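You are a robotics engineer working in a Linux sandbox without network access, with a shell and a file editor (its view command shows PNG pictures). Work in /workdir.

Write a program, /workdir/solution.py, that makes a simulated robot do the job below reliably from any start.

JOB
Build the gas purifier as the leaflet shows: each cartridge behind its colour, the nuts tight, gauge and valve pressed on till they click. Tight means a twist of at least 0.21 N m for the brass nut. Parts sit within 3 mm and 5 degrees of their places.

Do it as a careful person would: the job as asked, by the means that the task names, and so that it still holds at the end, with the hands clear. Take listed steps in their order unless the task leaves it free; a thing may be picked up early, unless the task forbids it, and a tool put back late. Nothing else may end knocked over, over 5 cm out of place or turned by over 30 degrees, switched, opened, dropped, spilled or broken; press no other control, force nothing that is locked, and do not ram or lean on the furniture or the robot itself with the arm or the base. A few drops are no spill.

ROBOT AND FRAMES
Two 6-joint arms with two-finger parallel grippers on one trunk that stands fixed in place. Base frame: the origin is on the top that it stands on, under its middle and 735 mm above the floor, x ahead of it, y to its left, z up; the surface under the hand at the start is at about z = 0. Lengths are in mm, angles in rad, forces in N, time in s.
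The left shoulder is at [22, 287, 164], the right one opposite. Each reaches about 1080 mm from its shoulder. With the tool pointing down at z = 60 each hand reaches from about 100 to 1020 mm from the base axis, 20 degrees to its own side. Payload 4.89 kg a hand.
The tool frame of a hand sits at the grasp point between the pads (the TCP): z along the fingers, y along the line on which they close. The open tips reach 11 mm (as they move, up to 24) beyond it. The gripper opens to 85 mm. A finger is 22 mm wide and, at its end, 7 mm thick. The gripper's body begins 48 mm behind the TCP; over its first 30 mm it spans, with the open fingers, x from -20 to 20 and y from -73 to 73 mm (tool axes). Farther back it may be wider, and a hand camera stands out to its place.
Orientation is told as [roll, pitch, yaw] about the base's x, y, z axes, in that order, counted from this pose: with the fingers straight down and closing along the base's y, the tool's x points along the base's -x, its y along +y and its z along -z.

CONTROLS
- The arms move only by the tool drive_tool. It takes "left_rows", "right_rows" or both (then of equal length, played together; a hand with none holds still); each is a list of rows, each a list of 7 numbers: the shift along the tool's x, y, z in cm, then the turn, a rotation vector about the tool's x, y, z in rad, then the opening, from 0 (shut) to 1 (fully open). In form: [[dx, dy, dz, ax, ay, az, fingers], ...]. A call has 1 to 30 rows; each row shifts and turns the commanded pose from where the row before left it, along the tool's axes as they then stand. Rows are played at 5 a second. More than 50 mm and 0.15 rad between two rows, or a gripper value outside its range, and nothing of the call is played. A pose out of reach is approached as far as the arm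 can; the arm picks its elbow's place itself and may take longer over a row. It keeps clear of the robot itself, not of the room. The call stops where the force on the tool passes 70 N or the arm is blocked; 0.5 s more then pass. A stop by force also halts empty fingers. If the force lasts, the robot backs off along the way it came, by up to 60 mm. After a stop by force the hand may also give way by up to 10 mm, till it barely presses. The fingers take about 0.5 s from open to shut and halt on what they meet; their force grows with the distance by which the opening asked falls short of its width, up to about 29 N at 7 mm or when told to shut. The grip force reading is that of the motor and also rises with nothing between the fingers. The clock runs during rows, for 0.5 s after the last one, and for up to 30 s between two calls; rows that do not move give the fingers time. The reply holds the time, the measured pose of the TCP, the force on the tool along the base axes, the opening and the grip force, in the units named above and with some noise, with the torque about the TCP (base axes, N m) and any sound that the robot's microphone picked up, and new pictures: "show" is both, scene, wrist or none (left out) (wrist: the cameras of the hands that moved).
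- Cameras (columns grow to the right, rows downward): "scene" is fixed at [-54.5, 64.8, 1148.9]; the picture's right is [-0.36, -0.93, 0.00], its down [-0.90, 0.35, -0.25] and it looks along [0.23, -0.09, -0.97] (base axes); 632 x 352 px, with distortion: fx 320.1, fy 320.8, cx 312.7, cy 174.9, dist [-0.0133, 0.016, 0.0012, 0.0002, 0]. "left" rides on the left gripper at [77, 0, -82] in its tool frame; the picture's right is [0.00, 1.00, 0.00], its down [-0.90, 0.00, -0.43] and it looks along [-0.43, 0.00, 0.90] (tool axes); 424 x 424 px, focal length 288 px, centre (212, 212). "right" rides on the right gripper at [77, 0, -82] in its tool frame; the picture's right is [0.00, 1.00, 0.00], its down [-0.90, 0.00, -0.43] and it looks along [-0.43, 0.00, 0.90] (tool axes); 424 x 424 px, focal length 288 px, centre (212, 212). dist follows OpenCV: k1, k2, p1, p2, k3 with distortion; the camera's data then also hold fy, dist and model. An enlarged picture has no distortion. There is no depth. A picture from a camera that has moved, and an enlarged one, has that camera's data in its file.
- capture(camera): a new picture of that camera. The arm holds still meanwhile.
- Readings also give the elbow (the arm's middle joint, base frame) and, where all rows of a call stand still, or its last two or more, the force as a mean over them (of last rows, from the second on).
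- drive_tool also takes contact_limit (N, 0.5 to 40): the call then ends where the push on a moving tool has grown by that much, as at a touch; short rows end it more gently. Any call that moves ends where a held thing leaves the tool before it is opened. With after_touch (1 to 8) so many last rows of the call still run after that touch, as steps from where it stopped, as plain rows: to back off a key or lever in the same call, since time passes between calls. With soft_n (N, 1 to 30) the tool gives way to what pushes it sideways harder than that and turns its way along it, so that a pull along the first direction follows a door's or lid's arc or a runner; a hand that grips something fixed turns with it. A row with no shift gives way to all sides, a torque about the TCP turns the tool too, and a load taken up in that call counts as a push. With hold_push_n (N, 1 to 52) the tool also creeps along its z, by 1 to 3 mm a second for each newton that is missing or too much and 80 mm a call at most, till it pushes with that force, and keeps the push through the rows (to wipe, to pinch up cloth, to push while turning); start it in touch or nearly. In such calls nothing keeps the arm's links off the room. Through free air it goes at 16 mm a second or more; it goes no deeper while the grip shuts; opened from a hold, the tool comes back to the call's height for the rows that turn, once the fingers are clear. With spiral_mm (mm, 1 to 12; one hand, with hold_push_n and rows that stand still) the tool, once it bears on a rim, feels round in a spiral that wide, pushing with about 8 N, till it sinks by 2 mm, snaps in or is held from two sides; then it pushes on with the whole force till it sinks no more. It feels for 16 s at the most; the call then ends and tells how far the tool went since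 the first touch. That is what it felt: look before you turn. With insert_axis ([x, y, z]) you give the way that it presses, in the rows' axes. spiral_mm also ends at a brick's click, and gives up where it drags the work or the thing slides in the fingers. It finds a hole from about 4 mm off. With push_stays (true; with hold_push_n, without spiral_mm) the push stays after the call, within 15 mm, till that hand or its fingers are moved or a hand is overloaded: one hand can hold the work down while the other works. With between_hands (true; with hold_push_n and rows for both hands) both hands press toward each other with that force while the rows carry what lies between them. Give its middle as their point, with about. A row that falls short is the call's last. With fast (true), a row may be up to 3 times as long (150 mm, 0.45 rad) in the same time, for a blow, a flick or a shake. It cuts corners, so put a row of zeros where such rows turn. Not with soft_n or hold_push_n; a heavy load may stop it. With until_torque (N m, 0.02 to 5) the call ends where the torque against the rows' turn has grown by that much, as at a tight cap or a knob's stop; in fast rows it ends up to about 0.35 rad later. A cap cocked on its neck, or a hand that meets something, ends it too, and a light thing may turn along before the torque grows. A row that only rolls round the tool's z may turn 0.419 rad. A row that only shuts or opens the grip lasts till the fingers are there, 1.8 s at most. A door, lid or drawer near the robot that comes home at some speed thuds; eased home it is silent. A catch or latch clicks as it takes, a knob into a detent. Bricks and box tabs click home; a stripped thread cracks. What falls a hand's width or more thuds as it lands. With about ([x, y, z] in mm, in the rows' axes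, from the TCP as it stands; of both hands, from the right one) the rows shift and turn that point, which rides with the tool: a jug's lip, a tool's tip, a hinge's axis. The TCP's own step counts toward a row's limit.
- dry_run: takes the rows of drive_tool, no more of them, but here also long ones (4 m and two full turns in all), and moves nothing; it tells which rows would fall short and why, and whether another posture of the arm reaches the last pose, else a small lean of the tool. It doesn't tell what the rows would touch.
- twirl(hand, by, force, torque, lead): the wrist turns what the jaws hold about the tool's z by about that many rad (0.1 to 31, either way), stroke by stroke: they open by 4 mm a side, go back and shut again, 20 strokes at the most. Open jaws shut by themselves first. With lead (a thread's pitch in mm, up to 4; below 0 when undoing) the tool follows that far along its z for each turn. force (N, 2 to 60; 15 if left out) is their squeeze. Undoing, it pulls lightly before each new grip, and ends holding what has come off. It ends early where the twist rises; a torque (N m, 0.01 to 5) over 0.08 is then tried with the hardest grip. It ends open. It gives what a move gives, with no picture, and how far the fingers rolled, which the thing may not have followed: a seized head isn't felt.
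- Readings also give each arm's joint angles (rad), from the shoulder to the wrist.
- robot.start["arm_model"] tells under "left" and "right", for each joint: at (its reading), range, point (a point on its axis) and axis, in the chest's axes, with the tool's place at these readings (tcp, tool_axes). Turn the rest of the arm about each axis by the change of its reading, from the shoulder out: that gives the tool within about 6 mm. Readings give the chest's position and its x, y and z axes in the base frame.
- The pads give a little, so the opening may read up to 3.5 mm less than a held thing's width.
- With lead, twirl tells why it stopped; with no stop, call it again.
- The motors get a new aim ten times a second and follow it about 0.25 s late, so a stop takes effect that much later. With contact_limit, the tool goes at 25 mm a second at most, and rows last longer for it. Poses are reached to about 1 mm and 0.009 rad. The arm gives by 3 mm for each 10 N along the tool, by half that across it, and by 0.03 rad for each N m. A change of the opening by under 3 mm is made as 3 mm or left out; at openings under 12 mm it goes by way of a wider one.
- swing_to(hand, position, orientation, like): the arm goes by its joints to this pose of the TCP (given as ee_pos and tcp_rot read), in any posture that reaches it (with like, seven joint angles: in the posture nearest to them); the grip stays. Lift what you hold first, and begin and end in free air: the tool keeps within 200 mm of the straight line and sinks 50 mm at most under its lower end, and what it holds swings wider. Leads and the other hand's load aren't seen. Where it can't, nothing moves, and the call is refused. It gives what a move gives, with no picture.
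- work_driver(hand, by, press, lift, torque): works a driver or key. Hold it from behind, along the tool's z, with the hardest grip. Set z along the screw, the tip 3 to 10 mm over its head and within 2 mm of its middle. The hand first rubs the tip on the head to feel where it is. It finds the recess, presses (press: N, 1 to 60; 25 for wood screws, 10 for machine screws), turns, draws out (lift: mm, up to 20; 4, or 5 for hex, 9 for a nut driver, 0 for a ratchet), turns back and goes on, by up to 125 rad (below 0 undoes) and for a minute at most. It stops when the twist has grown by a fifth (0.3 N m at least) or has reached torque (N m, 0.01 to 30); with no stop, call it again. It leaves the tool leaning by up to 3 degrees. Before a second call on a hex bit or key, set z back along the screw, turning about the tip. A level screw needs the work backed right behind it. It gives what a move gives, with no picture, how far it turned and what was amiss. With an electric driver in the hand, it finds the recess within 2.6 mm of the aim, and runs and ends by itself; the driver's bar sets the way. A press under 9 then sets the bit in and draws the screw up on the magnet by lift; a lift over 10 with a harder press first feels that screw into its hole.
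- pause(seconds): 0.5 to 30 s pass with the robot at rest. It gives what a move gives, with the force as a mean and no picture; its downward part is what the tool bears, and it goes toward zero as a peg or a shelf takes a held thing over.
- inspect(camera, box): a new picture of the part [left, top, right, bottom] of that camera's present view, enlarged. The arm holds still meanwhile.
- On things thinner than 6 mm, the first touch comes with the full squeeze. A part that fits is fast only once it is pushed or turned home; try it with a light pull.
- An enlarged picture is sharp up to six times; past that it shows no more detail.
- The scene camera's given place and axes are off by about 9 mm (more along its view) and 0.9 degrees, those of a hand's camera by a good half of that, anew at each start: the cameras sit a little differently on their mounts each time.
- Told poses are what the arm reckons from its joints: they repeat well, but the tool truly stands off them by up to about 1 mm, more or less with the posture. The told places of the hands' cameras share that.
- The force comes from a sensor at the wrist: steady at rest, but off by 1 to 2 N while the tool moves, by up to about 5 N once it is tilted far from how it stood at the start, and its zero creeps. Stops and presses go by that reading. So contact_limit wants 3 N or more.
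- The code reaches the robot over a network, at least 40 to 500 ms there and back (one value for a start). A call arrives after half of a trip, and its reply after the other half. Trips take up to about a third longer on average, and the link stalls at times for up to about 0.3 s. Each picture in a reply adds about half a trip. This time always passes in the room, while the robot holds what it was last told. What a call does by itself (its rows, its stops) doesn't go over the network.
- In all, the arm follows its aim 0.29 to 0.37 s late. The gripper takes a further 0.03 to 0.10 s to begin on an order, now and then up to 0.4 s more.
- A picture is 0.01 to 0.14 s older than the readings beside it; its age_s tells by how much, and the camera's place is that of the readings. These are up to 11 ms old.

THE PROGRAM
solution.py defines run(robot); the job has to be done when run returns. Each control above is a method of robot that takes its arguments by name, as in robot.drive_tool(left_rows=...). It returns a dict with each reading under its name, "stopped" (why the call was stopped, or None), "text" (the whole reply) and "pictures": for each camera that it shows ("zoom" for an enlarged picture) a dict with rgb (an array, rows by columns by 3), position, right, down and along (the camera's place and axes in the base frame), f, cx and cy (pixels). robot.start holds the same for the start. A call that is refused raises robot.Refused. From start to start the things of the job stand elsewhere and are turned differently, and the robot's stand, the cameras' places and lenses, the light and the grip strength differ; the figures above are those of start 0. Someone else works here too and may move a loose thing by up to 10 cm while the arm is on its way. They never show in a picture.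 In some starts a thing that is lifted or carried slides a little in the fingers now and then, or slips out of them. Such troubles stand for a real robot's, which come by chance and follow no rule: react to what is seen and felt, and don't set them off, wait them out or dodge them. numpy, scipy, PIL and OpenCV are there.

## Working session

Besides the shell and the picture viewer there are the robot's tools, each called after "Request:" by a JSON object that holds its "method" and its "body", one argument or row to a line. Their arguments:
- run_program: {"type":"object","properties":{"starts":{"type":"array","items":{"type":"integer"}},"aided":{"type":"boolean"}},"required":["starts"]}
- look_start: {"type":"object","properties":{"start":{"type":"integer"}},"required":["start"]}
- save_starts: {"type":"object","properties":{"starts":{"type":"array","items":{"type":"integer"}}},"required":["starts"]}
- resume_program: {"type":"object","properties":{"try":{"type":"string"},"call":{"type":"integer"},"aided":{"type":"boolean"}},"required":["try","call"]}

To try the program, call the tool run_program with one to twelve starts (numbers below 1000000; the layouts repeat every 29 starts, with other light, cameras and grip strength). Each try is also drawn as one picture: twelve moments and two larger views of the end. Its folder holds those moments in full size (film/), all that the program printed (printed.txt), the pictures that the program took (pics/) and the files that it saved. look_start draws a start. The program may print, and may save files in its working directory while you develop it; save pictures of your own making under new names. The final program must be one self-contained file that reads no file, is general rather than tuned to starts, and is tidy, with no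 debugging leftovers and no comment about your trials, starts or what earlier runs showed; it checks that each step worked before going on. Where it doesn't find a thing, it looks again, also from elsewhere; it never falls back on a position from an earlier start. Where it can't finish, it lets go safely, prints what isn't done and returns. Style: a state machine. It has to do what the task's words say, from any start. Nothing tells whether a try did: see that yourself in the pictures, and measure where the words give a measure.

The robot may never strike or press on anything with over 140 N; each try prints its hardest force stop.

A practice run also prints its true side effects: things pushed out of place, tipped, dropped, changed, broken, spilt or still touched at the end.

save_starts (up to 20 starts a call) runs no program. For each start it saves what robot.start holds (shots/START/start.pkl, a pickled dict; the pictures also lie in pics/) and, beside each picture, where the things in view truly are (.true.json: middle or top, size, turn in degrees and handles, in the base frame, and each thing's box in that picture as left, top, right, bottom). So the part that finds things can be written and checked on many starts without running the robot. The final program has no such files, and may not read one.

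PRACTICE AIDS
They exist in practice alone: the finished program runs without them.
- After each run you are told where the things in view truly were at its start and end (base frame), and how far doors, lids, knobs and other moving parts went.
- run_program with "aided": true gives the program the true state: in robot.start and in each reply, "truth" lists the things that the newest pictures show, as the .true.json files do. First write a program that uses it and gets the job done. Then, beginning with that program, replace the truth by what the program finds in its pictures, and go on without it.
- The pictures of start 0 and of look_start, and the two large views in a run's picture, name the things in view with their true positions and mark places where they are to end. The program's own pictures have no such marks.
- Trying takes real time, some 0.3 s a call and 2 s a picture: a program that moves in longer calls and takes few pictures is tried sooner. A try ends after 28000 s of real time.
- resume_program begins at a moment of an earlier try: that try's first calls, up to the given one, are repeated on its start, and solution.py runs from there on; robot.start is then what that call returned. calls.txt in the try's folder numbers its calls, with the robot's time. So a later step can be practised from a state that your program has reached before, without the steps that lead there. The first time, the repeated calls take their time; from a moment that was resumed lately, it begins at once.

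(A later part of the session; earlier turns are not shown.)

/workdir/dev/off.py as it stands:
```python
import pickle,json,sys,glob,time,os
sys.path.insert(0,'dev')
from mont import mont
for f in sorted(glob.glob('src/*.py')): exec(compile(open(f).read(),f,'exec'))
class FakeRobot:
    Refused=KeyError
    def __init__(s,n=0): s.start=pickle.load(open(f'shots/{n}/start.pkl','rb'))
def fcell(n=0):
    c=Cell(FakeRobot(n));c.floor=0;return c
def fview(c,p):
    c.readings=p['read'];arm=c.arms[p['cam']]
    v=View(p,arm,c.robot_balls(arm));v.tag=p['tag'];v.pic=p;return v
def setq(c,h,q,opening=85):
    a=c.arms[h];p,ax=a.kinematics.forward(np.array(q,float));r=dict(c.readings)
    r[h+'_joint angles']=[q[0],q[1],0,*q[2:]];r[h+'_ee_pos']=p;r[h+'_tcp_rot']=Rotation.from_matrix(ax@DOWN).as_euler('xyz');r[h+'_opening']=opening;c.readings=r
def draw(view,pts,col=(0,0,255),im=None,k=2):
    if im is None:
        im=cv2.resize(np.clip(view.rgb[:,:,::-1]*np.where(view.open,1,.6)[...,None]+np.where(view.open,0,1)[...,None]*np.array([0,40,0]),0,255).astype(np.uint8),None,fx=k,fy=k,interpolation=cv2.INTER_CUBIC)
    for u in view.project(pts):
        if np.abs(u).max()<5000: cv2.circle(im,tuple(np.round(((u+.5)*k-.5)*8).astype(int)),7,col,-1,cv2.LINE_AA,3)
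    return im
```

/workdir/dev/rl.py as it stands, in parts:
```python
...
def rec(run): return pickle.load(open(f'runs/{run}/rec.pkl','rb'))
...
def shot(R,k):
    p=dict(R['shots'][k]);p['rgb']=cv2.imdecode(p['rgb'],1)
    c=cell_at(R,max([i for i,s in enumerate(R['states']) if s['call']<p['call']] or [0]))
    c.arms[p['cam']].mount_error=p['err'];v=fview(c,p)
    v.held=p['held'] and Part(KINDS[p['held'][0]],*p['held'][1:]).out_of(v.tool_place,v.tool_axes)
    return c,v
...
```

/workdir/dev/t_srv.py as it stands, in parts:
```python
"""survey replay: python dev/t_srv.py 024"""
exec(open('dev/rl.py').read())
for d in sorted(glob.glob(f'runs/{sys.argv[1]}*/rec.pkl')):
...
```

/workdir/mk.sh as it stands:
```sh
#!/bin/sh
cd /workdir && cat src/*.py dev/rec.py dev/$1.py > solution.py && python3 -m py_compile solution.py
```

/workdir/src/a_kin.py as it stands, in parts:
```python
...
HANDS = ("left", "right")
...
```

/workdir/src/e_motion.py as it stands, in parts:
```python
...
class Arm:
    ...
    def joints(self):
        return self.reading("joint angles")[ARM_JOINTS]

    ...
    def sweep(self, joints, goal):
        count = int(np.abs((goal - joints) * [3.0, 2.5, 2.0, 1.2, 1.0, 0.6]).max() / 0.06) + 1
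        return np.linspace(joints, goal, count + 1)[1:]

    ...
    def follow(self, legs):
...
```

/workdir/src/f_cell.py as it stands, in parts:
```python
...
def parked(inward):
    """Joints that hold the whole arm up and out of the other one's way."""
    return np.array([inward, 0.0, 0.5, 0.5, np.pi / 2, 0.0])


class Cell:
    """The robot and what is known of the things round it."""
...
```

Request:
{"method": "run_program", "body": {
  "starts": [7,15,19,20,22,24,0,1,3,4],
  "aided": true
}}

```text
start 7: the program ran to its end; ended at 1335 s after 562 calls; force stops 0; side effects: none; picture: runs/026_start7/film.png
truly, at the start (base frame, mm): drying cartridge middle [357.0, 244.0, 42.0], turned -52.0 degrees; column sleeve middle [185.0, -126.0, 50.0], turned -37.0 degrees; column lid middle [314.0, -439.0, 11.0], turned 116.0 degrees; oxygen cartridge middle [225.0, 259.0, 42.0], turned 30.0 degrees; column sleeve middle [164.0, 90.0, 50.0], turned 41.0 degrees; column lid middle [304.0, -352.0, 11.0], turned -53.0 degrees; carbon cartridge middle [255.0, 84.0, 42.0], turned -5.0 degrees; column sleeve middle [412.0, 168.0, 50.0], turned -9.0 degrees; column lid middle [394.0, -192.0, 11.0], turned 101.0 degrees; brass nut middle [171.0, -262.0, 9.0], turned -15.0 degrees; brass nut middle [238.0, -344.0, 9.0], turned -99.0 degrees; brass nut middle [149.0, -313.0, 9.0], turned -98.0 degrees; pressure gauge middle [361.0, -274.0, 18.0], turned 167.0 degrees; relief valve middle [472.0, -359.0, 14.0], turned 45.0 degrees; purifier leaflet middle [578.0, -81.0, 133.0], turned -89.0 degrees; pellet case middle [620.0, -470.0, 9.0], turned -8.0 degrees
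truly, at the end (base frame, mm): drying cartridge middle [305.0, 10.0, 80.0], turned -81.0 degrees; column sleeve middle [304.0, 11.0, 80.0], turned -37.0 degrees; column lid middle [305.0, 10.0, 133.0], turned -169.0 degrees; oxygen cartridge middle [303.0, -70.0, 80.0], turned 60.0 degrees; column sleeve middle [304.0, -150.0, 80.0], turned 26.0 degrees; column lid middle [304.0, -70.0, 133.0], turned 5.0 degrees; carbon cartridge middle [305.0, -150.0, 80.0], turned -51.0 degrees; column sleeve middle [304.0, -70.0, 80.0], turned 6.0 degrees; column lid middle [304.0, -150.0, 133.0], turned 146.0 degrees; brass nut middle [304.0, -150.0, 152.0], turned -76.0 degrees; brass nut middle [304.0, 10.0, 152.0], turned -111.0 degrees; brass nut middle [304.0, -70.0, 152.0], turned -166.0 degrees; pressure gauge middle [240.0, -30.0, 53.0], turned 168.0 degrees; relief valve middle [240.0, -110.0, 55.0], turned 89.0 degrees
The purifier is built.

start 15: the program ran to its end; ended at 400 s after 193 calls; force stops 0; side effects: none; picture: runs/026_start15/film.png
truly, at the start (base frame, mm): drying cartridge middle [313.0, 258.0, 42.0], turned 164.0 degrees; column sleeve middle [394.0, -80.0, 50.0], turned -17.0 degrees; column lid middle [241.0, -524.0, 11.0], turned -23.0 degrees; oxygen cartridge middle [207.0, 310.0, 42.0], turned -101.0 degrees; column sleeve middle [78.0, 51.0, 50.0], turned -2.0 degrees; carbon cartridge middle [151.0, 61.0, 42.0], turned -67.0 degrees; column sleeve middle [323.0, 118.0, 50.0], turned 75.0 degrees; column lid middle [322.0, -479.0, 11.0], turned -70.0 degrees; brass nut middle [343.0, -290.0, 9.0], turned -57.0 degrees; brass nut middle [136.0, -324.0, 9.0], turned -61.0 degrees; brass nut middle [197.0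, -368.0, 9.0], turned -125.0 degrees; pressure gauge middle [285.0, -269.0, 18.0], turned -90.0 degrees; relief valve middle [458.0, -348.0, 20.0], turned -95.0 degrees; purifier leaflet middle [551.0, -94.0, 133.0], turned -88.0 degrees
truly, at the end (base frame, mm): drying cartridge middle [304.0, 9.0, 80.0], turned 149.0 degrees; column sleeve middle [394.0, -80.0, 50.0], turned -17.0 degrees; column lid middle [241.0, -524.0, 11.0], turned -23.0 degrees; oxygen cartridge middle [303.0, -70.0, 80.0], turned -132.0 degrees; column sleeve middle [304.0, -71.0, 80.0], turned 178.0 degrees; column lid middle [331.0, -375.0, 11.0], turned 104.0 degrees; carbon cartridge middle [304.0, -149.0, 80.0], turned 158.0 degrees; column sleeve middle [304.0, 11.0, 80.0], turned 75.0 degrees; column lid middle [322.0, -479.0, 11.0], turned -70.0 degrees; brass nut middle [343.0, -290.0, 9.0], turned -57.0 degrees; brass nut middle [136.0, -324.0, 9.0], turned -61.0 degrees; brass nut middle [197.0, -368.0, 9.0], turned -125.0 degrees; pressure gauge middle [285.0, -269.0, 18.0], turned -90.0 degrees; relief valve middle [458.0, -348.0, 20.0], turned -95.0 degrees
lower: the sleeve does not go down on its place
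carry: the right arm finds no free way
carry: the right arm finds no free way
carry: the right arm finds no free way
carry: the right arm finds no free way
carry: the right arm finds no free way
carry: the right arm finds no free way
carry: the right arm finds no free way
carry: the right arm finds no free way
carry: the right arm finds no free way
carry: the right arm finds no free way
carry: the right arm finds no free way
carry: the right arm finds no free way
carry: the right arm finds no free way
carry: the right arm finds no free way
carry: the right arm finds no free way
carry: the right arm finds no free way
carry: the right arm finds no free way
carry: the right arm finds no free way
carry: the right arm finds no free way
carry: the right arm finds no free way
carry: the right arm finds no free way
carry: the right arm finds no free way
carry: the right arm finds no free way
carry: the right arm finds no free way
carry: the right arm finds no free way
carry: the right arm finds no free way
carry: the right arm finds no free way
carry: the right arm finds no free way
carry: the right arm finds no free way
Not done: sleeve, sleeve, lid, lid, lid, brass nut, brass nut, brass nut, relief valve, gauge.

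start 19: the program ran to its end; ended at 1395 s after 558 calls; force stops 0; side effects: none; picture: runs/026_start19/film.png
truly, at the start (base frame, mm): drying cartridge middle [183.0, 132.0, 42.0], turned -57.0 degrees; column sleeve middle [180.0, -129.0, 50.0], turned 22.0 degrees; column lid middle [272.0, -277.0, 11.0], turned 87.0 degrees; oxygen cartridge middle [355.0, 208.0, 42.0], turned 23.0 degrees; column sleeve middle [177.0, 201.0, 50.0], turned -156.0 degrees; column lid middle [216.0, -448.0, 11.0], turned -153.0 degrees; carbon cartridge middle [301.0, 183.0, 42.0], turned -71.0 degrees; column sleeve middle [430.0, -35.0, 50.0], turned 77.0 degrees; column lid middle [445.0, -525.0, 11.0], turned -57.0 degrees; brass nut middle [172.0, -211.0, 9.0], turned -70.0 degrees; brass nut middle [146.0, -290.0, 9.0], turned -93.0 degrees; pressure gauge middle [382.0, -301.0, 18.0], turned -67.0 degrees; relief valve middle [408.0, -364.0, 20.0], turned -117.0 degrees; purifier leaflet middle [598.0, 7.0, 133.0], turned -88.0 degrees
truly, at the end (base frame, mm): drying cartridge middle [303.0, 9.0, 80.0], turned -87.0 degrees; column sleeve middle [304.0, 11.0, 80.0], turned 22.0 degrees; column lid middle [304.0, -150.0, 133.0], turned 87.0 degrees; oxygen cartridge middle [304.0, -70.0, 80.0], turned 8.0 degrees; column sleeve middle [303.0, -71.0, 80.0], turned -126.0 degrees; column lid middle [303.0, 10.0, 133.0], turned -108.0 degrees; carbon cartridge middle [303.0, -149.0, 80.0], turned 154.0 degrees; column sleeve middle [304.0, -150.0, 80.0], turned 91.0 degrees; column lid middle [304.0, -70.0, 133.0], turned 32.0 degrees; brass nut middle [304.0, -70.0, 152.0], turned -111.0 degrees; brass nut middle [304.0, 10.0, 152.0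], turned 28.0 degrees; brass nut middle [304.0, -150.0, 152.0], turned 136.0 degrees; pressure gauge middle [240.0, -30.0, 53.0], turned -37.0 degrees; relief valve middle [240.0, -110.0, 55.0], turned -56.0 degrees
truly, parts that move: brown sample box lid flap turns from 90 (shut) to 0 (open) degrees: 0 at the start, 0 to 0 on the way, 0 at the end
set_down: the brass nut did not come to rest on the table
The purifier is built.

start 20: the program ran to its end; ended at 1372 s after 513 calls; force stops 0; side effects: none; picture: runs/026_start20/film.png
truly, at the start (base frame, mm): drying cartridge middle [314.0, 270.0, 42.0], turned -60.0 degrees; column sleeve middle [403.0, 3.0, 50.0], turned -81.0 degrees; column lid middle [110.0, -22.0, 11.0], turned -161.0 degrees; oxygen cartridge middle [365.0, 465.0, 42.0], turned 162.0 degrees; column sleeve middle [372.0, 90.0, 50.0], turned 173.0 degrees; column lid middle [110.0, -228.0, 11.0], turned -39.0 degrees; carbon cartridge middle [133.0, 194.0, 42.0], turned -155.0 degrees; column sleeve middle [167.0, 284.0, 50.0], turned 151.0 degrees; column lid middle [381.0, -104.0, 11.0], turned 64.0 degrees; brass nut middle [292.0, -171.0, 9.0], turned -112.0 degrees; brass nut middle [249.0, -256.0, 9.0], turned -100.0 degrees; brass nut middle [199.0, -211.0, 9.0], turned -67.0 degrees; pressure gauge middle [314.0, -260.0, 18.0], turned -71.0 degrees; relief valve middle [445.0, -171.0, 14.0], turned 92.0 degrees; purifier leaflet middle [568.0, 87.0, 133.0], turned -96.0 degrees
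truly, at the end (base frame, mm): drying cartridge middle [304.0, 110.0, 80.0], turned 16.0 degrees; column sleeve middle [304.0, 30.0, 80.0], turned -67.0 degrees; column lid middle [303.0, 30.0, 133.0], turned 78.0 degrees; oxygen cartridge middle [304.0, 29.0, 80.0], turned -79.0 degrees; column sleeve middle [305.0, 110.0, 80.0], turned 143.0 degrees; column lid middle [303.0, -50.0, 133.0], turned -40.0 degrees; carbon cartridge middle [303.0, -49.0, 80.0], turned 175.0 degrees; column sleeve middle [304.0, -50.0, 80.0], turned 106.0 degrees; column lid middle [304.0, 110.0, 133.0], turned -27.0 degrees; brass nut middle [304.0, 110.0, 152.0], turned -159.0 degrees; brass nut middle [304.0, 30.0, 152.0], turned -83.0 degrees; brass nut middle [304.0, -50.0, 152.0], turned -116.0 degrees; pressure gauge middle [240.0, 70.0, 53.0], turned -71.0 degrees; relief valve middle [240.0, -10.0, 55.0], turned 134.0 degrees
The purifier is built.

start 22: the program ran to its end; ended at 1063 s after 417 calls; force stops 0; side effects: none; picture: runs/026_start22/film.png
truly, at the start (base frame, mm): drying cartridge middle [169.0, 2.0, 42.0], turned 75.0 degrees; column sleeve middle [402.0, 87.0, 50.0], turned 150.0 degrees; column lid middle [382.0, 4.0, 11.0], turned 72.0 degrees; oxygen cartridge middle [189.0, 165.0, 42.0], turned -118.0 degrees; column sleeve middle [62.0, 106.0, 50.0], turned -57.0 degrees; column lid middle [395.0, -278.0, 11.0], turned -79.0 degrees; carbon cartridge middle [328.0, 101.0, 42.0], turned -102.0 degrees; column sleeve middle [443.0, 348.0, 50.0], turned -33.0 degrees; column lid middle [70.0, -195.0, 11.0], turned -87.0 degrees; brass nut middle [243.0, -310.0, 9.0], turned -117.0 degrees; pressure gauge middle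 [306.0, -380.0, 18.0], turned -128.0 degrees; relief valve middle [435.0, -395.0, 14.0], turned -130.0 degrees; pellet case middle [620.0, -520.0, 9.0], turned -8.0 degrees; brown sample box lid flap middle [704.0, -570.0, 2.0], turned to 0.0 degrees (shut 90.0, open 0.0); purifier leaflet middle [580.0, -113.0, 133.0], turned -96.0 degrees; wafer case middle [620.0, -640.0, 9.0], turned 6.0 degrees
truly, at the end (base frame, mm): drying cartridge middle [304.0, -39.0, 80.0], turned 61.0 degrees; column sleeve middle [305.0, -121.0, 80.0], turned 166.0 degrees; column lid middle [304.0, -40.0, 133.0], turned -64.0 degrees; oxygen cartridge middle [304.0, -121.0, 80.0], turned -134.0 degrees; column sleeve middle [305.0, -201.0, 80.0], turned -86.0 degrees; column lid middle [304.0, -120.0, 133.0], turned -160.0 degrees; carbon cartridge middle [304.0, -200.0, 80.0], turned -132.0 degrees; column sleeve middle [304.0, -39.0, 80.0], turned -48.0 degrees; column lid middle [305.0, -200.0, 134.0], turned -102.0 degrees; brass nut middle [304.0, -120.0, 152.0], turned -169.0 degrees; brass nut middle [160.0, -366.0, 9.0], turned 163.0 degrees; brass nut middle [304.0, -40.0, 152.0], turned 108.0 degrees; pressure gauge middle [306.0, -380.0, 18.0], turned -128.0 degrees; relief valve middle [435.0, -395.0, 14.0], turned -130.0 degrees
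truly, parts that move: brown sample box lid flap turns from 90 (shut) to 0 (open) degrees: 0 at the start, 0 to 0 on the way, 0 at the end; brown sample box right lid wing turns from 90 (shut) to 0 (open) degrees: 0 at the start, 0 to 0 on the way, 0 at the end
Not done: brass nut, relief valve, gauge.

start 24: the program ran to its end; ended at 792 s after 262 calls; force stops 0; side effects: none; picture: runs/026_start24/film.png
truly, at the start (base frame, mm): drying cartridge middle [179.0, 80.0, 42.0], turned -75.0 degrees; column sleeve middle [312.0, 190.0, 50.0], turned 31.0 degrees; column lid middle [355.0, -458.0, 11.0], turned -3.0 degrees; oxygen cartridge middle [92.0, 167.0, 42.0], turned -118.0 degrees; column sleeve middle [357.0, 1.0, 50.0], turned 102.0 degrees; column lid middle [328.0, -223.0, 11.0], turned 77.0 degrees; carbon cartridge middle [82.0, -178.0, 42.0], turned -103.0 degrees; column sleeve middle [245.0, -2.0, 50.0], turned -146.0 degrees; column lid middle [368.0, -328.0, 11.0], turned -84.0 degrees; brass nut middle [291.0, -395.0, 9.0], turned -121.0 degrees; brass nut middle [215.0, -424.0, 9.0], turned -99.0 degrees; brass nut middle [165.0, -522.0, 9.0], turned -79.0 degrees; pressure gauge middle [453.0, -387.0, 18.0], turned -91.0 degrees; relief valve middle [363.0, -528.0, 20.0], turned -111.0 degrees; purifier leaflet middle [531.0, -115.0, 133.0], turned -86.0 degrees
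truly, at the end (base frame, mm): drying cartridge middle [179.0, 80.0, 42.0], turned -75.0 degrees; column sleeve middle [312.0, 190.0, 50.0], turned 31.0 degrees; column lid middle [355.0, -458.0, 11.0], turned -3.0 degrees; oxygen cartridge middle [92.0, 167.0, 42.0], turned -118.0 degrees; column sleeve middle [357.0, 1.0, 50.0], turned 102.0 degrees; column lid middle [328.0, -223.0, 11.0], turned 77.0 degrees; carbon cartridge middle [82.0, -178.0, 42.0], turned -103.0 degrees; column sleeve middle [245.0, -2.0, 50.0], turned -146.0 degrees; column lid middle [368.0, -328.0, 11.0], turned -84.0 degrees; brass nut middle [291.0, -395.0, 9.0], turned -121.0 degrees; brass nut middle [215.0, -424.0, 9.0], turned -99.0 degrees; brass nut middle [165.0, -522.0, 9.0], turned -79.0 degrees; pressure gauge middle [453.0, -387.0, 18.0], turned -91.0 degrees; relief valve middle [363.0, -528.0, 20.0], turned -111.0 degrees
calibrate: the colour labels cannot be read
calibrate: the colour labels cannot be read
calibrate: the colour labels cannot be read
calibrate: the colour labels cannot be read
calibrate: the colour labels cannot be read
calibrate: the colour labels cannot be read
calibrate: the colour labels cannot be read
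calibrate: the colour labels cannot be read
calibrate: the colour labels cannot be read
calibrate: the colour labels cannot be read
calibrate: the colour labels cannot be read
calibrate: the colour labels cannot be read
calibrate: the colour labels cannot be read
calibrate: the colour labels cannot be read
calibrate: the colour labels cannot be read
calibrate: the colour labels cannot be read
calibrate: the colour labels cannot be read
calibrate: the colour labels cannot be read
calibrate: the colour labels cannot be read
calibrate: the colour labels cannot be read
calibrate: the colour labels cannot be read
calibrate: the colour labels cannot be read
calibrate: the colour labels cannot be read
calibrate: the colour labels cannot be read
calibrate: the colour labels cannot be read
Not done: all of it.

start 0: the program ran to its end; ended at 1455 s after 544 calls; force stops 0; side effects: none; picture: runs/026_start0/film.png
truly, at the start (base frame, mm): drying cartridge middle [266.0, 184.0, 42.0], turned -132.0 degrees; column sleeve middle [516.0, 293.0, 50.0], turned 25.0 degrees; column lid middle [433.0, -536.0, 11.0], turned 67.0 degrees; oxygen cartridge middle [121.0, 237.0, 42.0], turned -73.0 degrees; column sleeve middle [77.0, 89.0, 50.0], turned -27.0 degrees; column lid middle [277.0, -545.0, 11.0], turned 103.0 degrees; carbon cartridge middle [182.0, 70.0, 42.0], turned -54.0 degrees; column sleeve middle [340.0, 82.0, 50.0], turned -40.0 degrees; column lid middle [49.0, -283.0, 11.0], turned -49.0 degrees; brass nut middle [237.0, -331.0, 9.0], turned 163.0 degrees; brass nut middle [219.0, -415.0, 9.0], turned -115.0 degrees; pressure gauge middle [410.0, -311.0, 18.0], turned 53.0 degrees; relief valve middle [296.0, -439.0, 14.0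], turned -75.0 degrees; purifier leaflet middle [593.0, -102.0, 133.0], turned -90.0 degrees; pellet case middle [620.0, -520.0, 9.0], turned -8.0 degrees
truly, at the end (base frame, mm): drying cartridge middle [303.0, -40.0, 80.0], turned -146.0 degrees; column sleeve middle [304.0, -119.0, 80.0], turned 40.0 degrees; column lid middle [304.0, -120.0, 133.0], turned 156.0 degrees; oxygen cartridge middle [304.0, -120.0, 80.0], turned -163.0 degrees; column sleeve middle [303.0, -200.0, 80.0], turned -57.0 degrees; column lid middle [304.0, -199.0, 133.0], turned -168.0 degrees; carbon cartridge middle [303.0, -200.0, 80.0], turned -99.0 degrees; column sleeve middle [304.0, -41.0, 80.0], turned -40.0 degrees; column lid middle [303.0, -41.0, 133.0], turned -125.0 degrees; brass nut middle [304.0, -120.0, 152.0], turned 157.0 degrees; brass nut middle [304.0, -200.0, 152.0], turned 117.0 degrees; brass nut middle [304.0, -40.0, 152.0], turned -59.0 degrees; pressure gauge middle [240.0, -80.0, 53.0], turned 53.0 degrees; relief valve middle [240.0, -160.0, 55.0], turned 47.0 degrees
truly, parts that move: brown sample box lid flap turns from 90 (shut) to 0 (open) degrees: 0 at the start, 0 to 0 on the way, 0 at the end
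The purifier is built.

start 1: the program ran to its end; ended at 1292 s after 529 calls; force stops 0; side effects: none; picture: runs/026_start1/film.png
truly, at the start (base frame, mm): column sleeve middle [405.0, -104.0, 50.0], turned -95.0 degrees; column lid middle [127.0, -64.0, 11.0], turned 28.0 degrees; oxygen cartridge middle [333.0, 501.0, 42.0], turned 77.0 degrees; column sleeve middle [525.0, 332.0, 50.0], turned -111.0 degrees; column lid middle [264.0, -376.0, 11.0], turned 81.0 degrees; carbon cartridge middle [353.0, 241.0, 42.0], turned -98.0 degrees; column sleeve middle [170.0, 199.0, 50.0], turned 58.0 degrees; column lid middle [142.0, -157.0, 11.0], turned 178.0 degrees; brass nut middle [270.0, -184.0, 9.0], turned 167.0 degrees; brass nut middle [301.0, -277.0, 9.0], turned -60.0 degrees; brass nut middle [156.0, -294.0, 9.0], turned -80.0 degrees; pressure gauge middle [334.0, -194.0, 18.0], turned -154.0 degrees; relief valve middle [461.0, -259.0, 14.0], turned 92.0 degrees; purifier leaflet middle [580.0, 5.0, 133.0], turned -88.0 degrees; strontium ball middle [580.0, 725.0, 27.0], turned 180.0 degrees; strontium ball middle [652.0, 725.0, 27.0], turned 180.0 degrees
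truly, at the end (base frame, mm): drying cartridge middle [303.0, 110.0, 80.0], turned -145.0 degrees; column sleeve middle [304.0, 111.0, 80.0], turned -65.0 degrees; column lid middle [304.0, 110.0, 133.0], turned -60.0 degrees; oxygen cartridge middle [304.0, 29.0, 80.0], turned -133.0 degrees; column sleeve middle [305.0, 30.0, 80.0], turned 143.0 degrees; column lid middle [304.0, 30.0, 133.0], turned 140.0 degrees; carbon cartridge middle [303.0, -50.0, 80.0], turned -113.0 degrees; column sleeve middle [304.0, -49.0, 80.0], turned 42.0 degrees; column lid middle [304.0, -50.0, 133.0], turned -168.0 degrees; brass nut middle [304.0, 30.0, 152.0], turned 148.0 degrees; brass nut middle [304.0, 110.0, 152.0], turned -63.0 degrees; brass nut middle [304.0, -50.0, 152.0], turned -153.0 degrees; pressure gauge middle [240.0, 70.0, 53.0], turned -169.0 degrees; relief valve middle [240.0, -10.0, 55.0], turned 152.0 degrees
The purifier is built.

start 3: the program ran to its end; ended at 1287 s after 469 calls; force stops 0; side effects: none; picture: runs/026_start3/film.png
truly, at the start (base frame, mm): drying cartridge middle [350.0, 291.0, 42.0], turned -44.0 degrees; column sleeve middle [146.0, -48.0, 50.0], turned 124.0 degrees; column lid middle [397.0, -125.0, 11.0], turned 170.0 degrees; oxygen cartridge middle [293.0, 318.0, 42.0], turned -102.0 degrees; column sleeve middle [369.0, 179.0, 50.0], turned 75.0 degrees; column lid middle [118.0, -129.0, 11.0], turned -88.0 degrees; carbon cartridge middle [157.0, 122.0, 42.0], turned 64.0 degrees; column sleeve middle [347.0, 383.0, 50.0], turned -7.0 degrees; column lid middle [57.0, -256.0, 11.0], turned 90.0 degrees; brass nut middle [223.0, -219.0, 9.0], turned -105.0 degrees; brass nut middle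 [339.0, -193.0, 9.0], turned -86.0 degrees; brass nut middle [325.0, -340.0, 9.0], turned -72.0 degrees; pressure gauge middle [317.0, -256.0, 18.0], turned -68.0 degrees; relief valve middle [399.0, -266.0, 20.0], turned -111.0 degrees; purifier leaflet middle [568.0, -131.0, 133.0], turned -83.0 degrees; pellet case middle [620.0, -420.0, 9.0], turned -8.0 degrees
truly, at the end (base frame, mm): drying cartridge middle [304.0, 60.0, 80.0], turned -59.0 degrees; column sleeve middle [304.0, 60.0, 80.0], turned 154.0 degrees; column lid middle [304.0, -20.0, 133.0], turned 65.0 degrees; oxygen cartridge middle [305.0, -20.0, 80.0], turned -57.0 degrees; column sleeve middle [304.0, -100.0, 80.0], turned 76.0 degrees; column lid middle [304.0, 61.0, 133.0], turned -90.0 degrees; carbon cartridge middle [305.0, -101.0, 80.0], turned 19.0 degrees; column sleeve middle [304.0, -20.0, 80.0], turned -7.0 degrees; column lid middle [304.0, -101.0, 133.0], turned 90.0 degrees; brass nut middle [304.0, -100.0, 152.0], turned -136.0 degrees; brass nut middle [304.0, -20.0, 152.0], turned 163.0 degrees; brass nut middle [304.0, 60.0, 152.0], turned -14.0 degrees; pressure gauge middle [240.0, 20.0, 53.0], turned -68.0 degrees; relief valve middle [240.0, -60.0, 55.0], turned -110.0 degrees
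The purifier is built.

start 4: the program ran to its end; ended at 1316 s after 542 calls; force stops 0; side effects: none; picture: runs/026_start4/film.png
truly, at the start (base frame, mm): drying cartridge middle [307.0, 149.0, 42.0], turned -67.0 degrees; column sleeve middle [117.0, 79.0, 50.0], turned -109.0 degrees; column lid middle [398.0, -153.0, 11.0], turned -141.0 degrees; oxygen cartridge middle [167.0, 179.0, 42.0], turned 77.0 degrees; column sleeve middle [409.0, 72.0, 50.0], turned 20.0 degrees; column lid middle [346.0, -389.0, 11.0], turned -162.0 degrees; carbon cartridge middle [216.0, 122.0, 42.0], turned -128.0 degrees; column sleeve middle [501.0, 99.0, 50.0], turned -157.0 degrees; column lid middle [425.0, -452.0, 11.0], turned 4.0 degrees; brass nut middle [197.0, -293.0, 9.0], turned -120.0 degrees; brass nut middle [113.0, -270.0, 9.0], turned -85.0 degrees; brass nut middle [195.0, -467.0, 9.0], turned -138.0 degrees; pressure gauge middle [399.0, -300.0, 18.0], turned -106.0 degrees; relief valve middle [256.0, -325.0, 20.0], turned -96.0 degrees; purifier leaflet middle [565.0, -181.0, 133.0], turned -93.0 degrees
truly, at the end (base frame, mm): drying cartridge middle [304.0, -39.0, 80.0], turned -82.0 degrees; column sleeve middle [303.0, -40.0, 80.0], turned -139.0 degrees; column lid middle [304.0, -39.0, 133.0], turned 99.0 degrees; oxygen cartridge middle [304.0, -119.0, 80.0], turned 62.0 degrees; column sleeve middle [303.0, -200.0, 80.0], turned 35.0 degrees; column lid middle [304.0, -120.0, 133.0], turned -88.0 degrees; carbon cartridge middle [304.0, -201.0, 80.0], turned 127.0 degrees; column sleeve middle [304.0, -121.0, 80.0], turned -172.0 degrees; column lid middle [304.0, -199.0, 133.0], turned 64.0 degrees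; brass nut middle [304.0, -200.0, 152.0], turned -32.0 degrees; brass nut middle [304.0, -120.0, 152.0], turned 146.0 degrees; brass nut middle [304.0, -40.0, 152.0], turned -127.0 degrees; pressure gauge middle [240.0, -80.0, 53.0], turned -92.0 degrees; relief valve middle [240.0, -160.0, 55.0], turned -96.0 degrees
The purifier is built.
```

```bash
cd /workdir; N=2 python3 dev/an.py 026; grep -n -B16 "lower TROUBLE" runs/026_start15/log.txt | cut -c1-260
```

```text
== runs/026_start0 t1451 rss 267 cpu 124
0 t0 s0 survey>CHOOSE cpu62 views 17 man [303.93,-119.78,-0.0] boards [([501.0,-103.0],-0.01)] lid[278.8,-542.8,0.0] nut[237.4,-330.6,0.0] carbon[182.0,70.5,0.0] lid[432.
   s43 held d[0.4,0.2,-2.8] ax[-0.01,-0.006,-0.0] sh1.0 err [0.5,0.0,0.8] tilt 0 | err [0.9,0.3,-2.0] tilt 0
   s48 held d[0.0,0.0,-0.0] ax[-0.0,-0.0,-0.0] sh1.0 err [2.0,0.7,-0.1] tilt 0 | err [2.0,0.7,-0.1] tilt 0
   s51 resting d[0.7,-0.7,0.0] sh0.36 err [0.0,0.3,0.0] tilt 0 | err [0.7,-0.3,0.0] tilt 0
   s52 resting d[0.2,-0.1,0.0] sh0.18 err [0.7,-0.3,0.0] tilt 0 | err [0.8,-0.5,0.0] tilt 0
   s96 seated d[-0.2,0.0,1.5] sh0.52 err [0.5,-0.2,0.5] tilt 0 | err [0.3,-0.1,2.0] tilt 0
   s106 seated d[0.0,-0.3,2.1] sh0.58 err [0.4,-0.2,0.5] tilt 0 | err [0.4,-0.5,2.6] tilt 0
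543 t1451 s137 choose>WITHDRAW cpu0
== runs/026_start1 t1289 rss 273 cpu 116
0 t0 s0 survey>CHOOSE cpu58 views 18 man [303.87,30.8,0.0] boards [([486.0,5.0],0.03)] nut[269.9,-182.6,0.0] nut[300.7,-275.3,0.0] carbon[353.5,242.0,0.0] lid[142.2,-155.
   s34 resting d[-0.5,-0.7,0.0] sh0.17 err [0.5,1.0,0.0] tilt 0 | err [0.0,0.3,0.0] tilt 0
   s39 seated d[-0.4,-0.0,-1.2] sh0.86 err [1.2,0.2,-1.0] tilt 0 | err [0.8,0.2,-2.2] tilt 0
   s45 seated d[0.5,-0.3,-1.1] sh0.89 err [0.2,1.2,-1.0] tilt 0 | err [0.8,0.9,-2.1] tilt 0
   s52 resting d[-0.1,-1.0,0.0] sh0.33 err [0.2,1.0,0.0] tilt 0 | err [0.1,-0.0,0.0] tilt 0
   s71 resting None sh0.07 err [-10.1,-51.4,-0.5] tilt 0 |
233 t416 s70 approach>CHOOSE cpu1 lid[126.9,-63.4,0.0] lost [] last lid[145.0,22.8,0.0]
464 t1199 s119 approach>CHOOSE cpu1 valve[460.1,-238.6,11.5][0.038,-0.994,0.1] lost [] last valve[460.1,-238.6,11.5][0.038,-0.994,0.1]
528 t1289 s131 choose>WITHDRAW cpu0
== runs/026_start3 t1283 rss 271 cpu 102
0 t0 s0 survey>CHOOSE cpu57 views 18 man [303.64,-20.51,-0.0] boards [([474.0,-141.0],0.12)] nut[221.9,-219.3,0.0] nut[338.6,-193.9,0.0] nut[325.4,-340.0,0.0] lid[57.2,-2
   s34 resting d[1.2,-0.2,0.0] sh0.34 err [-1.0,0.0,0.0] tilt 0 | err [0.2,-0.2,0.0] tilt 0
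   s52 resting d[0.2,0.5,0.0] sh0.33 err [-0.8,-1.0,0.0] tilt 0 | err [-0.6,-0.5,0.0] tilt 0
243 drive_tool 484.0  ['the right tool went since the first touch: [0.6,1.6,-0.5]']
   s106 seated d[-0.3,-0.2,2.6] sh0.62 err [-0.0,-0.2,-0.7] tilt 0 | err [-0.3,-0.4,2.0] tilt 0
   s113 seated d[0.1,-0.2,-0.7] sh0.52 err [0.0,-0.2,-1.2] tilt 0 | err [0.1,-0.4,-1.9] tilt 0
468 t1283 s120 choose>WITHDRAW cpu0
== runs/026_start4 t1313 rss 273 cpu 115
0 t0 s0 survey>CHOOSE cpu57 views 18 man [302.61,-118.83,-0.0] boards [([471.0,-171.0],6.21)] carbon[214.0,124.0,0.0] nut[196.0,-292.0,0.0] lid[422.6,-449.8,0.0] lid[345.
   s34 resting d[1.0,-1.6,0.0] sh0.14 err [-2.0,2.0,0.0] tilt 0 | err [-1.0,0.4,0.0] tilt 0
   s52 resting d[2.6,-2.5,0.0] sh0.20 err [-3.0,2.2,0.0] tilt 0 | err [-0.4,-0.3,0.0] tilt 0
   s123 seated d[0.3,-0.6,-0.7] sh0.36 err [-0.2,0.6,-0.8] tilt 0 | err [0.2,0.0,-1.5] tilt 0
541 t1313 s134 choose>WITHDRAW cpu0
== runs/026_start7 t1332 rss 271 cpu 113
0 t0 s0 survey>CHOOSE cpu55 views 18 man [303.06,-70.53,-0.0] boards [([483.0,-82.0],0.02)] nut[171.3,-262.6,0.0] nut[148.7,-313.4,0.0] lid[393.2,-192.9,0.0] lid[304.0,-3
   s46 seated d[-0.3,0.4,-1.6] sh0.87 err [0.7,0.2,-0.9] tilt 0 | err [0.5,0.6,-2.4] tilt 0
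   s52 seated d[0.6,0.0,-1.0] sh0.83 err [-1.3,0.2,-0.9] tilt 0 | err [-0.7,0.3,-1.8] tilt 0
   s53 resting d[1.1,0.3,0.0] sh0.21 err [-1.8,-0.7,0.0] tilt 0 | err [-0.8,-0.4,0.0] tilt 0
   s54 resting d[0.2,0.2,0.0] sh0.16 err [-0.8,-0.4,0.0] tilt 0 | err [-0.6,-0.2,0.0] tilt 0
561 t1332 s135 choose>WITHDRAW cpu0
== runs/026_start15 t385 rss 267 cpu 80
0 t0 s0 survey>CHOOSE cpu57 views 18 man [302.41,-69.46,0.0] boards [([456.0,-94.0],0.05)] nut[342.6,-289.4,0.0] lid[242.2,-523.8,0.0] lid[323.1,-478.6,0.0] carbon[149.5,
   s34 resting d[-0.1,0.1,0.0] sh0.24 err [-1.5,0.5,0.0] tilt 0 | err [-1.6,0.6,0.0] tilt 0
   s40 resting d[0.9,0.9,0.0] sh0.70 err [-3.0,0.5,0.0] tilt 0 | err [-2.1,1.4,0.0] tilt 0
   s45 seated d[-0.4,0.4,-1.3] sh0.84 err [0.5,0.1,-0.8] tilt 0 | err [0.0,0.5,-2.1] tilt 0
   s61 held d[0.4,0.7,-5.1] ax[-0.011,-0.019,-0.0] sh1.0 err [-0.5,-0.4,0.8] tilt 1 | err [-0.2,0.3,-4.3] tilt 1
feel False sleeve[303.3,-70.5,25.4] [0.4,-0.2,0.2]
186 t374 lower TROUBLE the sleeve does not go down on its place
188 t384 s62 recover>CARRY cpu0
189 t385 carry TROUBLE the right arm finds no free way
189 t385 s62 recover>CARRY cpu0
189 t385 carry TROUBLE the right arm finds no free way
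== runs/026_start19 t1391 rss 271 cpu 124
0 t0 s0 survey>CHOOSE cpu58 views 18 man [303.48,-69.55,-0.0] boards [([504.0,3.0],0.04)] carbon[300.0,184.0,0.0] lid[272.0,-275.6,0.0] lid[443.5,-524.0,0.0] sleeve[429.7
   s34 resting d[0.3,-1.4,0.0] sh0.20 err [-1.0,1.0,0.0] tilt 0 | err [-0.7,-0.4,0.0] tilt 0
   s51 seated d[-0.1,-0.0,-2.1] sh0.85 err [1.0,1.0,-0.6] tilt 0 | err [0.9,0.9,-2.6] tilt 0
   s52 resting d[1.7,-1.1,0.0] sh0.24 err [-2.0,1.0,0.0] tilt 0 | err [-0.3,-0.1,0.0] tilt 0
   s88 resting None sh0.00 err [-1.1,-0.3,-0.5] tilt 0 |
291 t518 s88 approach>CHOOSE cpu0 nut[77.9,-299.3,0.0] lost ['nut[77.9,-299.3,0.0]'] last gauge[381.0,-300.0,0.0]
296 t531 s90 search>CHOOSE cpu1 target [78.0,-299.0,25.0] last nut[77.9,-299.3,0.0] missing []
   s95 held d[0.1,-0.1,-6.6] ax[-0.117,0.067,-0.008] sh1.0 err [-0.0,0.3,-0.7] tilt 0 | err [0.1,0.2,-7.4] tilt 0
feel False nut[100.2,-120.1,-4.9] [2.0,1.5,-1.3]
317 t567 set_down TROUBLE the brass nut did not come to rest on the table
319 t573 s96 recover>CARRY cpu0
557 t1391 s139 choose>WITHDRAW cpu0
== runs/026_start20 t1368 rss 268 cpu 115
0 t0 s0 survey>CHOOSE cpu58 views 17 man [303.31,29.66,0.0] boards [([475.0,97.0],6.18)] nut[291.3,-171.3,0.0] nut[198.6,-211.3,0.0] nut[248.7,-256.7,0.0] lid[109.4,-228.
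   s44 seated d[0.3,-0.7,-1.1] sh0.90 err [-0.2,0.9,-1.3] tilt 0 | err [0.1,0.1,-2.3] tilt 0
   s50 seated d[-0.7,-0.4,-0.7] sh0.85 err [-0.2,-0.1,-1.3] tilt 0 | err [-0.8,-0.5,-2.0] tilt 0
   s52 resting d[-0.2,-0.1,0.0] sh0.14 err [0.4,-0.1,0.0] tilt 0 | err [0.2,-0.1,0.0] tilt 0
   s58 resting d[0.1,0.4,0.0] sh0.24 err [-0.4,-1.3,0.0] tilt 0 | err [-0.3,-0.9,0.0] tilt 0
512 t1368 s129 choose>WITHDRAW cpu0
== runs/026_start22 t1056 rss 282 cpu 118
0 t0 s0 survey>CHOOSE cpu59 views 18 man [304.42,-120.27,-0.0] boards [([490.0,-102.0],6.17)] nut[244.0,-310.6,0.0] lid[71.6,-194.8,0.0] lid[395.1,-279.1,0.0] nut[201.4,-
   s34 resting d[0.1,-1.3,0.0] sh0.14 err [0.0,0.5,0.0] tilt 0 | err [0.1,-0.8,0.0] tilt 0
117 drive_tool 267.6 stopped in row 10 (right hand): it sank and bears again,or is held from two sides ['the right tool went since the first touch: [-0.5,-1.6,0.0]']
   s46 seated d[-0.1,-0.1,-1.1] sh0.87 err [0.1,0.3,-0.9] tilt 0 | err [-0.1,0.2,-2.0] tilt 0
   s54 resting d[-0.7,0.0,0.0] sh0.18 err [1.3,-1.4,0.0] tilt 0 | err [0.6,-1.4,0.0] tilt 0
   s78 resting None sh0.00 err [-10.2,-71.7,-0.5] tilt 0 |
247 t470 s77 approach>CHOOSE cpu1 lid[394.8,-278.7,0.0] lost [] last lid[405.2,-203.6,0.0]
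   s109 held d[0.0,0.0,-4.3] ax[0.011,0.006,-0.0] sh1.0 err [-0.3,-0.5,3.6] tilt 0 | err [-0.3,-0.5,-0.7] tilt 0
   s110 held d[-0.1,-0.0,-4.4] ax[0.007,0.004,0.0] sh1.0 err [-0.0,-0.4,3.6] tilt 0 | err [-0.1,-0.4,-0.8] tilt 0
410 t1044 s112 approach>CHOOSE cpu1 nut[158.5,-365.6,0.0] lost [] last gauge[306.5,-379.5,0.0]
416 t1056 s114 choose>WITHDRAW cpu3
== runs/026_start24 t792 rss 522 cpu 344
24 t54 calibrate TROUBLE the colour labels cannot be read
33 t99 s15 recover>CHOOSE cpu0
33 t99 calibrate TROUBLE the colour labels cannot be read
42 t118 s19 recover>CHOOSE cpu0
262 t792 s116 choose>WITHDRAW cpu0
53-157 t322 s56 align>LOWER cpu0 
54-       feel True sleeve[304.0, 11.2, 30.7] [-0.2, -1.1, 2.0]
55-       s56 measure_held d[0.2, 0.2, -0.1] ax[-0.002, -0.002, -0.0] sh1.0 err [-0.2, -0.2, 0.7] tilt 0 | err [-0.0, -0.0, 0.6] tilt 0
56-161 t327 s56 lower>RELEASE cpu0 sleeve[304.2, 11.4, 30.6] F[-0.2, -1.1, 2.0]
57-164 t336 s57 release>VERIFY cpu0 
58-       s57 measure_seated d[0.4, 0.6, 0.9] ax[0.0, 0.0, 0.0] sh0.69 err [-0.6, -0.9, -0.8] tilt 0 | err [-0.2, -0.3, 0.1] tilt 0
59-166 t340 s57 verify>CHOOSE cpu0 
60-168 t341 s58 choose>APPROACH cpu0 #5 sleeve[74.2, 50.0, 0.0] right park 0.48 pick z[0.0, 0.0, -1.0] r15/27 -> (0.0, 0.0)
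61-       s58 measure_resting d[2.8, 1.7, 0.0] ax[0.0, 0.0, 0.0] sh0.24 err [-3.8, -1.0, 0.0] tilt 0 | err [-1.0, 0.7, 0.0] tilt 0
62-       s59 measure_resting d[-0.1, 0.1, 0.0] ax[0.0, 0.0, 0.0] sh0.15 err [-1.0, 0.7, 0.0] tilt 0 | err [-1.2, 0.8, 0.0] tilt 0
63-168 t341 s58 approach>GRASP cpu1 sleeve[76.8, 51.8, 0.0]
64-173 t352 s60 grasp>CARRY cpu0 sleeve[0.3, -0.0, 89.8][0.005, 0.0, -1.0] open 46.8
65-       s61 measure_held d[0.4, 0.7, -5.1] ax[-0.011, -0.019, -0.0] sh1.0 err [-0.5, -0.4, 0.8] tilt 1 | err [-0.2, 0.3, -4.3] tilt 1
66-182 t364 s61 carry>ALIGN cpu0 sleeve[-1.6, 0.0, 94.9][0.027, 0.0, -1.0] open 46.8
67-185 t372 s62 align>LOWER cpu0 
68-       feel False sleeve[303.3, -70.5, 25.4] [0.4, -0.2, 0.2]
69:186 t374 lower TROUBLE the sleeve does not go down on its place
```

```bash
cd /workdir && head -3 runs/026_start24/log.txt | cut -c1-700; cat > /tmp/t.py <<'E'
exec(open('dev/rl.py').read())
R=rec('026_start24');ims=[]
for k in range(20):
    c,v=shot(R,k);im=cv2.resize(draw(v,np.zeros((0,3)),k=1),(320,320),interpolation=cv2.INTER_AREA);cv2.putText(im,f'{k} {v.tag[:3]} {v.arm.name} {v.arm.joints[0]:.2f}',(3,15),0,.5,(0,0,255),1);ims.append(im)
cv2.imwrite('v/a.png',np.vstack([np.hstack(ims[i:i+5]) for i in range(0,20,5)]))
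E
python3 /tmp/t.py
```

```text
0 t0 s0 survey>CHOOSE cpu45 views 11 man [253.51, -216.69, 0.01] boards [([437.0, -118.0], 0.11)] sleeve[356.3, 1.8, 0.0] drying[178.0, 82.0, 0.0] oxygen[90.5, 169.5, 0.0] lid[366.2, -327.1, 0.0] sleeve[243.8, -0.7, 0.0] lid[327.8, -218.8, 0.0] carbon[82.0, -178.0, 0.0] lid[353.2, -461.9, 0.0] nut[164.7, -527.3, 0.0] nut[292.0, -394.6, 0.0] nut[215.3, -419.3, 0.0] sleeve[310.0, 192.5, 0.0] gauge[451.5, -395.0, 0.0] valve[364.0, -530.3, 0.0] missing []
24 t54 s11 choose>CALIBRATE cpu0 
24 t54 calibrate TROUBLE the colour labels cannot be read
```

View /workdir/v/a.png

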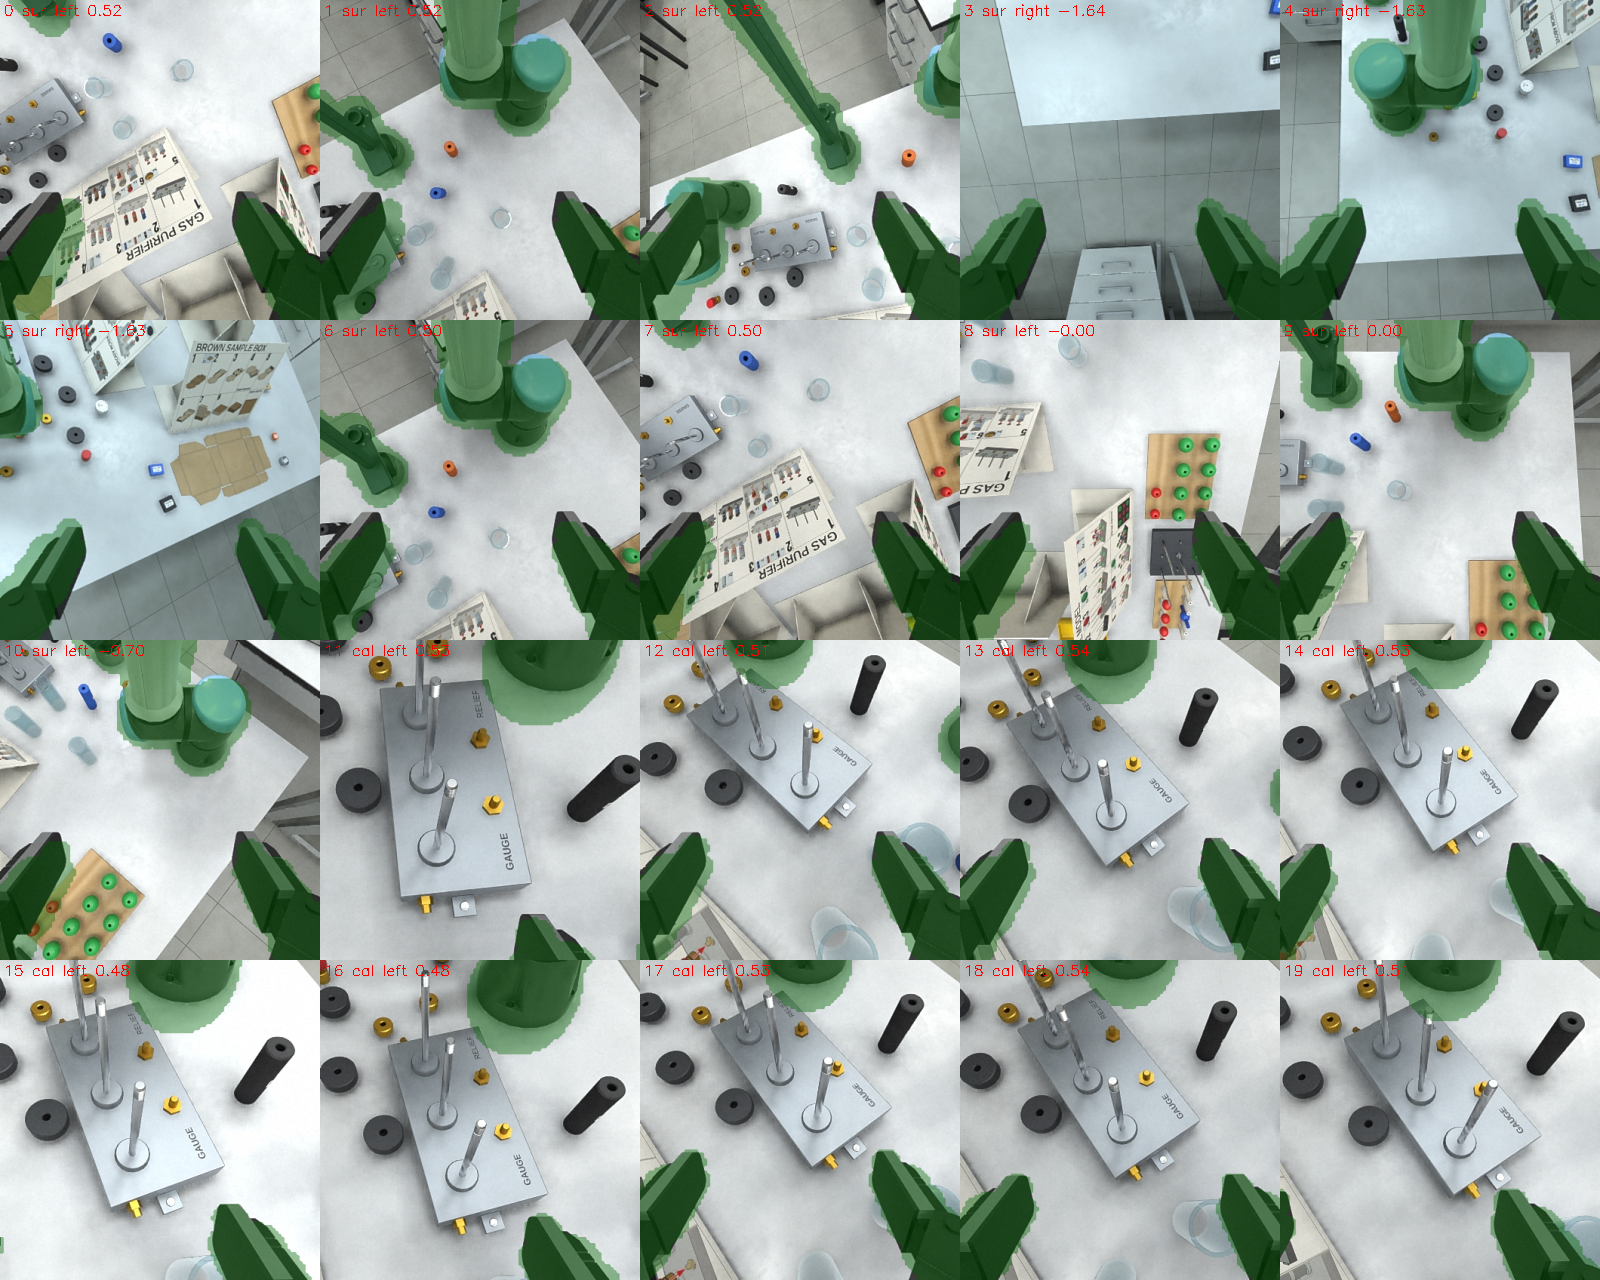

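```bash
cd /workdir && cat > dev/e11.py <<'E'
def run(robot):
    c=Cell(robot)
    def goto(arm,q):
        return arm.follow([arm.sweep(arm.joints,q)])
    for h in HANDS:
        a=c.arms[h];r=goto(a,parked(a.joints[0]))
    def creep(arm,to,j2=0.,step=.02):
        q=arm.joints.copy();worst=0
        for j in np.arange(q[0],to,step*np.sign(to-q[0]))[1:]:
            g=np.array([j,j2,.5-j2 if j2<0 else .5,.5+max(j2,0),np.pi/2,0]);r=goto(arm,g);e=np.abs(arm.joints-g)[:3].max()
            if e>.008 or r['stopped']: print(arm.name,'j2',j2,'at',round(j,3),arm.joints.round(3),r['stopped'],r['text'][-150:] if 'short' in r['text'] else '');
            if e>.015 or r['stopped']: return
        print(arm.name,'j2',j2,'free to',to)
    R_,L=c.arms['right'],c.arms['left']
    if R_.joints[0]<-1.5: creep(R_,-.55)
    goto(L,parked(.5));creep(L,1.75)
    goto(L,parked(.5));goto(L,np.array([.5,.6,.5,1.1,np.pi/2,0]));creep(L,1.3,.6)
    goto(L,parked(.5))
E
./mk.sh e11
```

```text
(no output)
```

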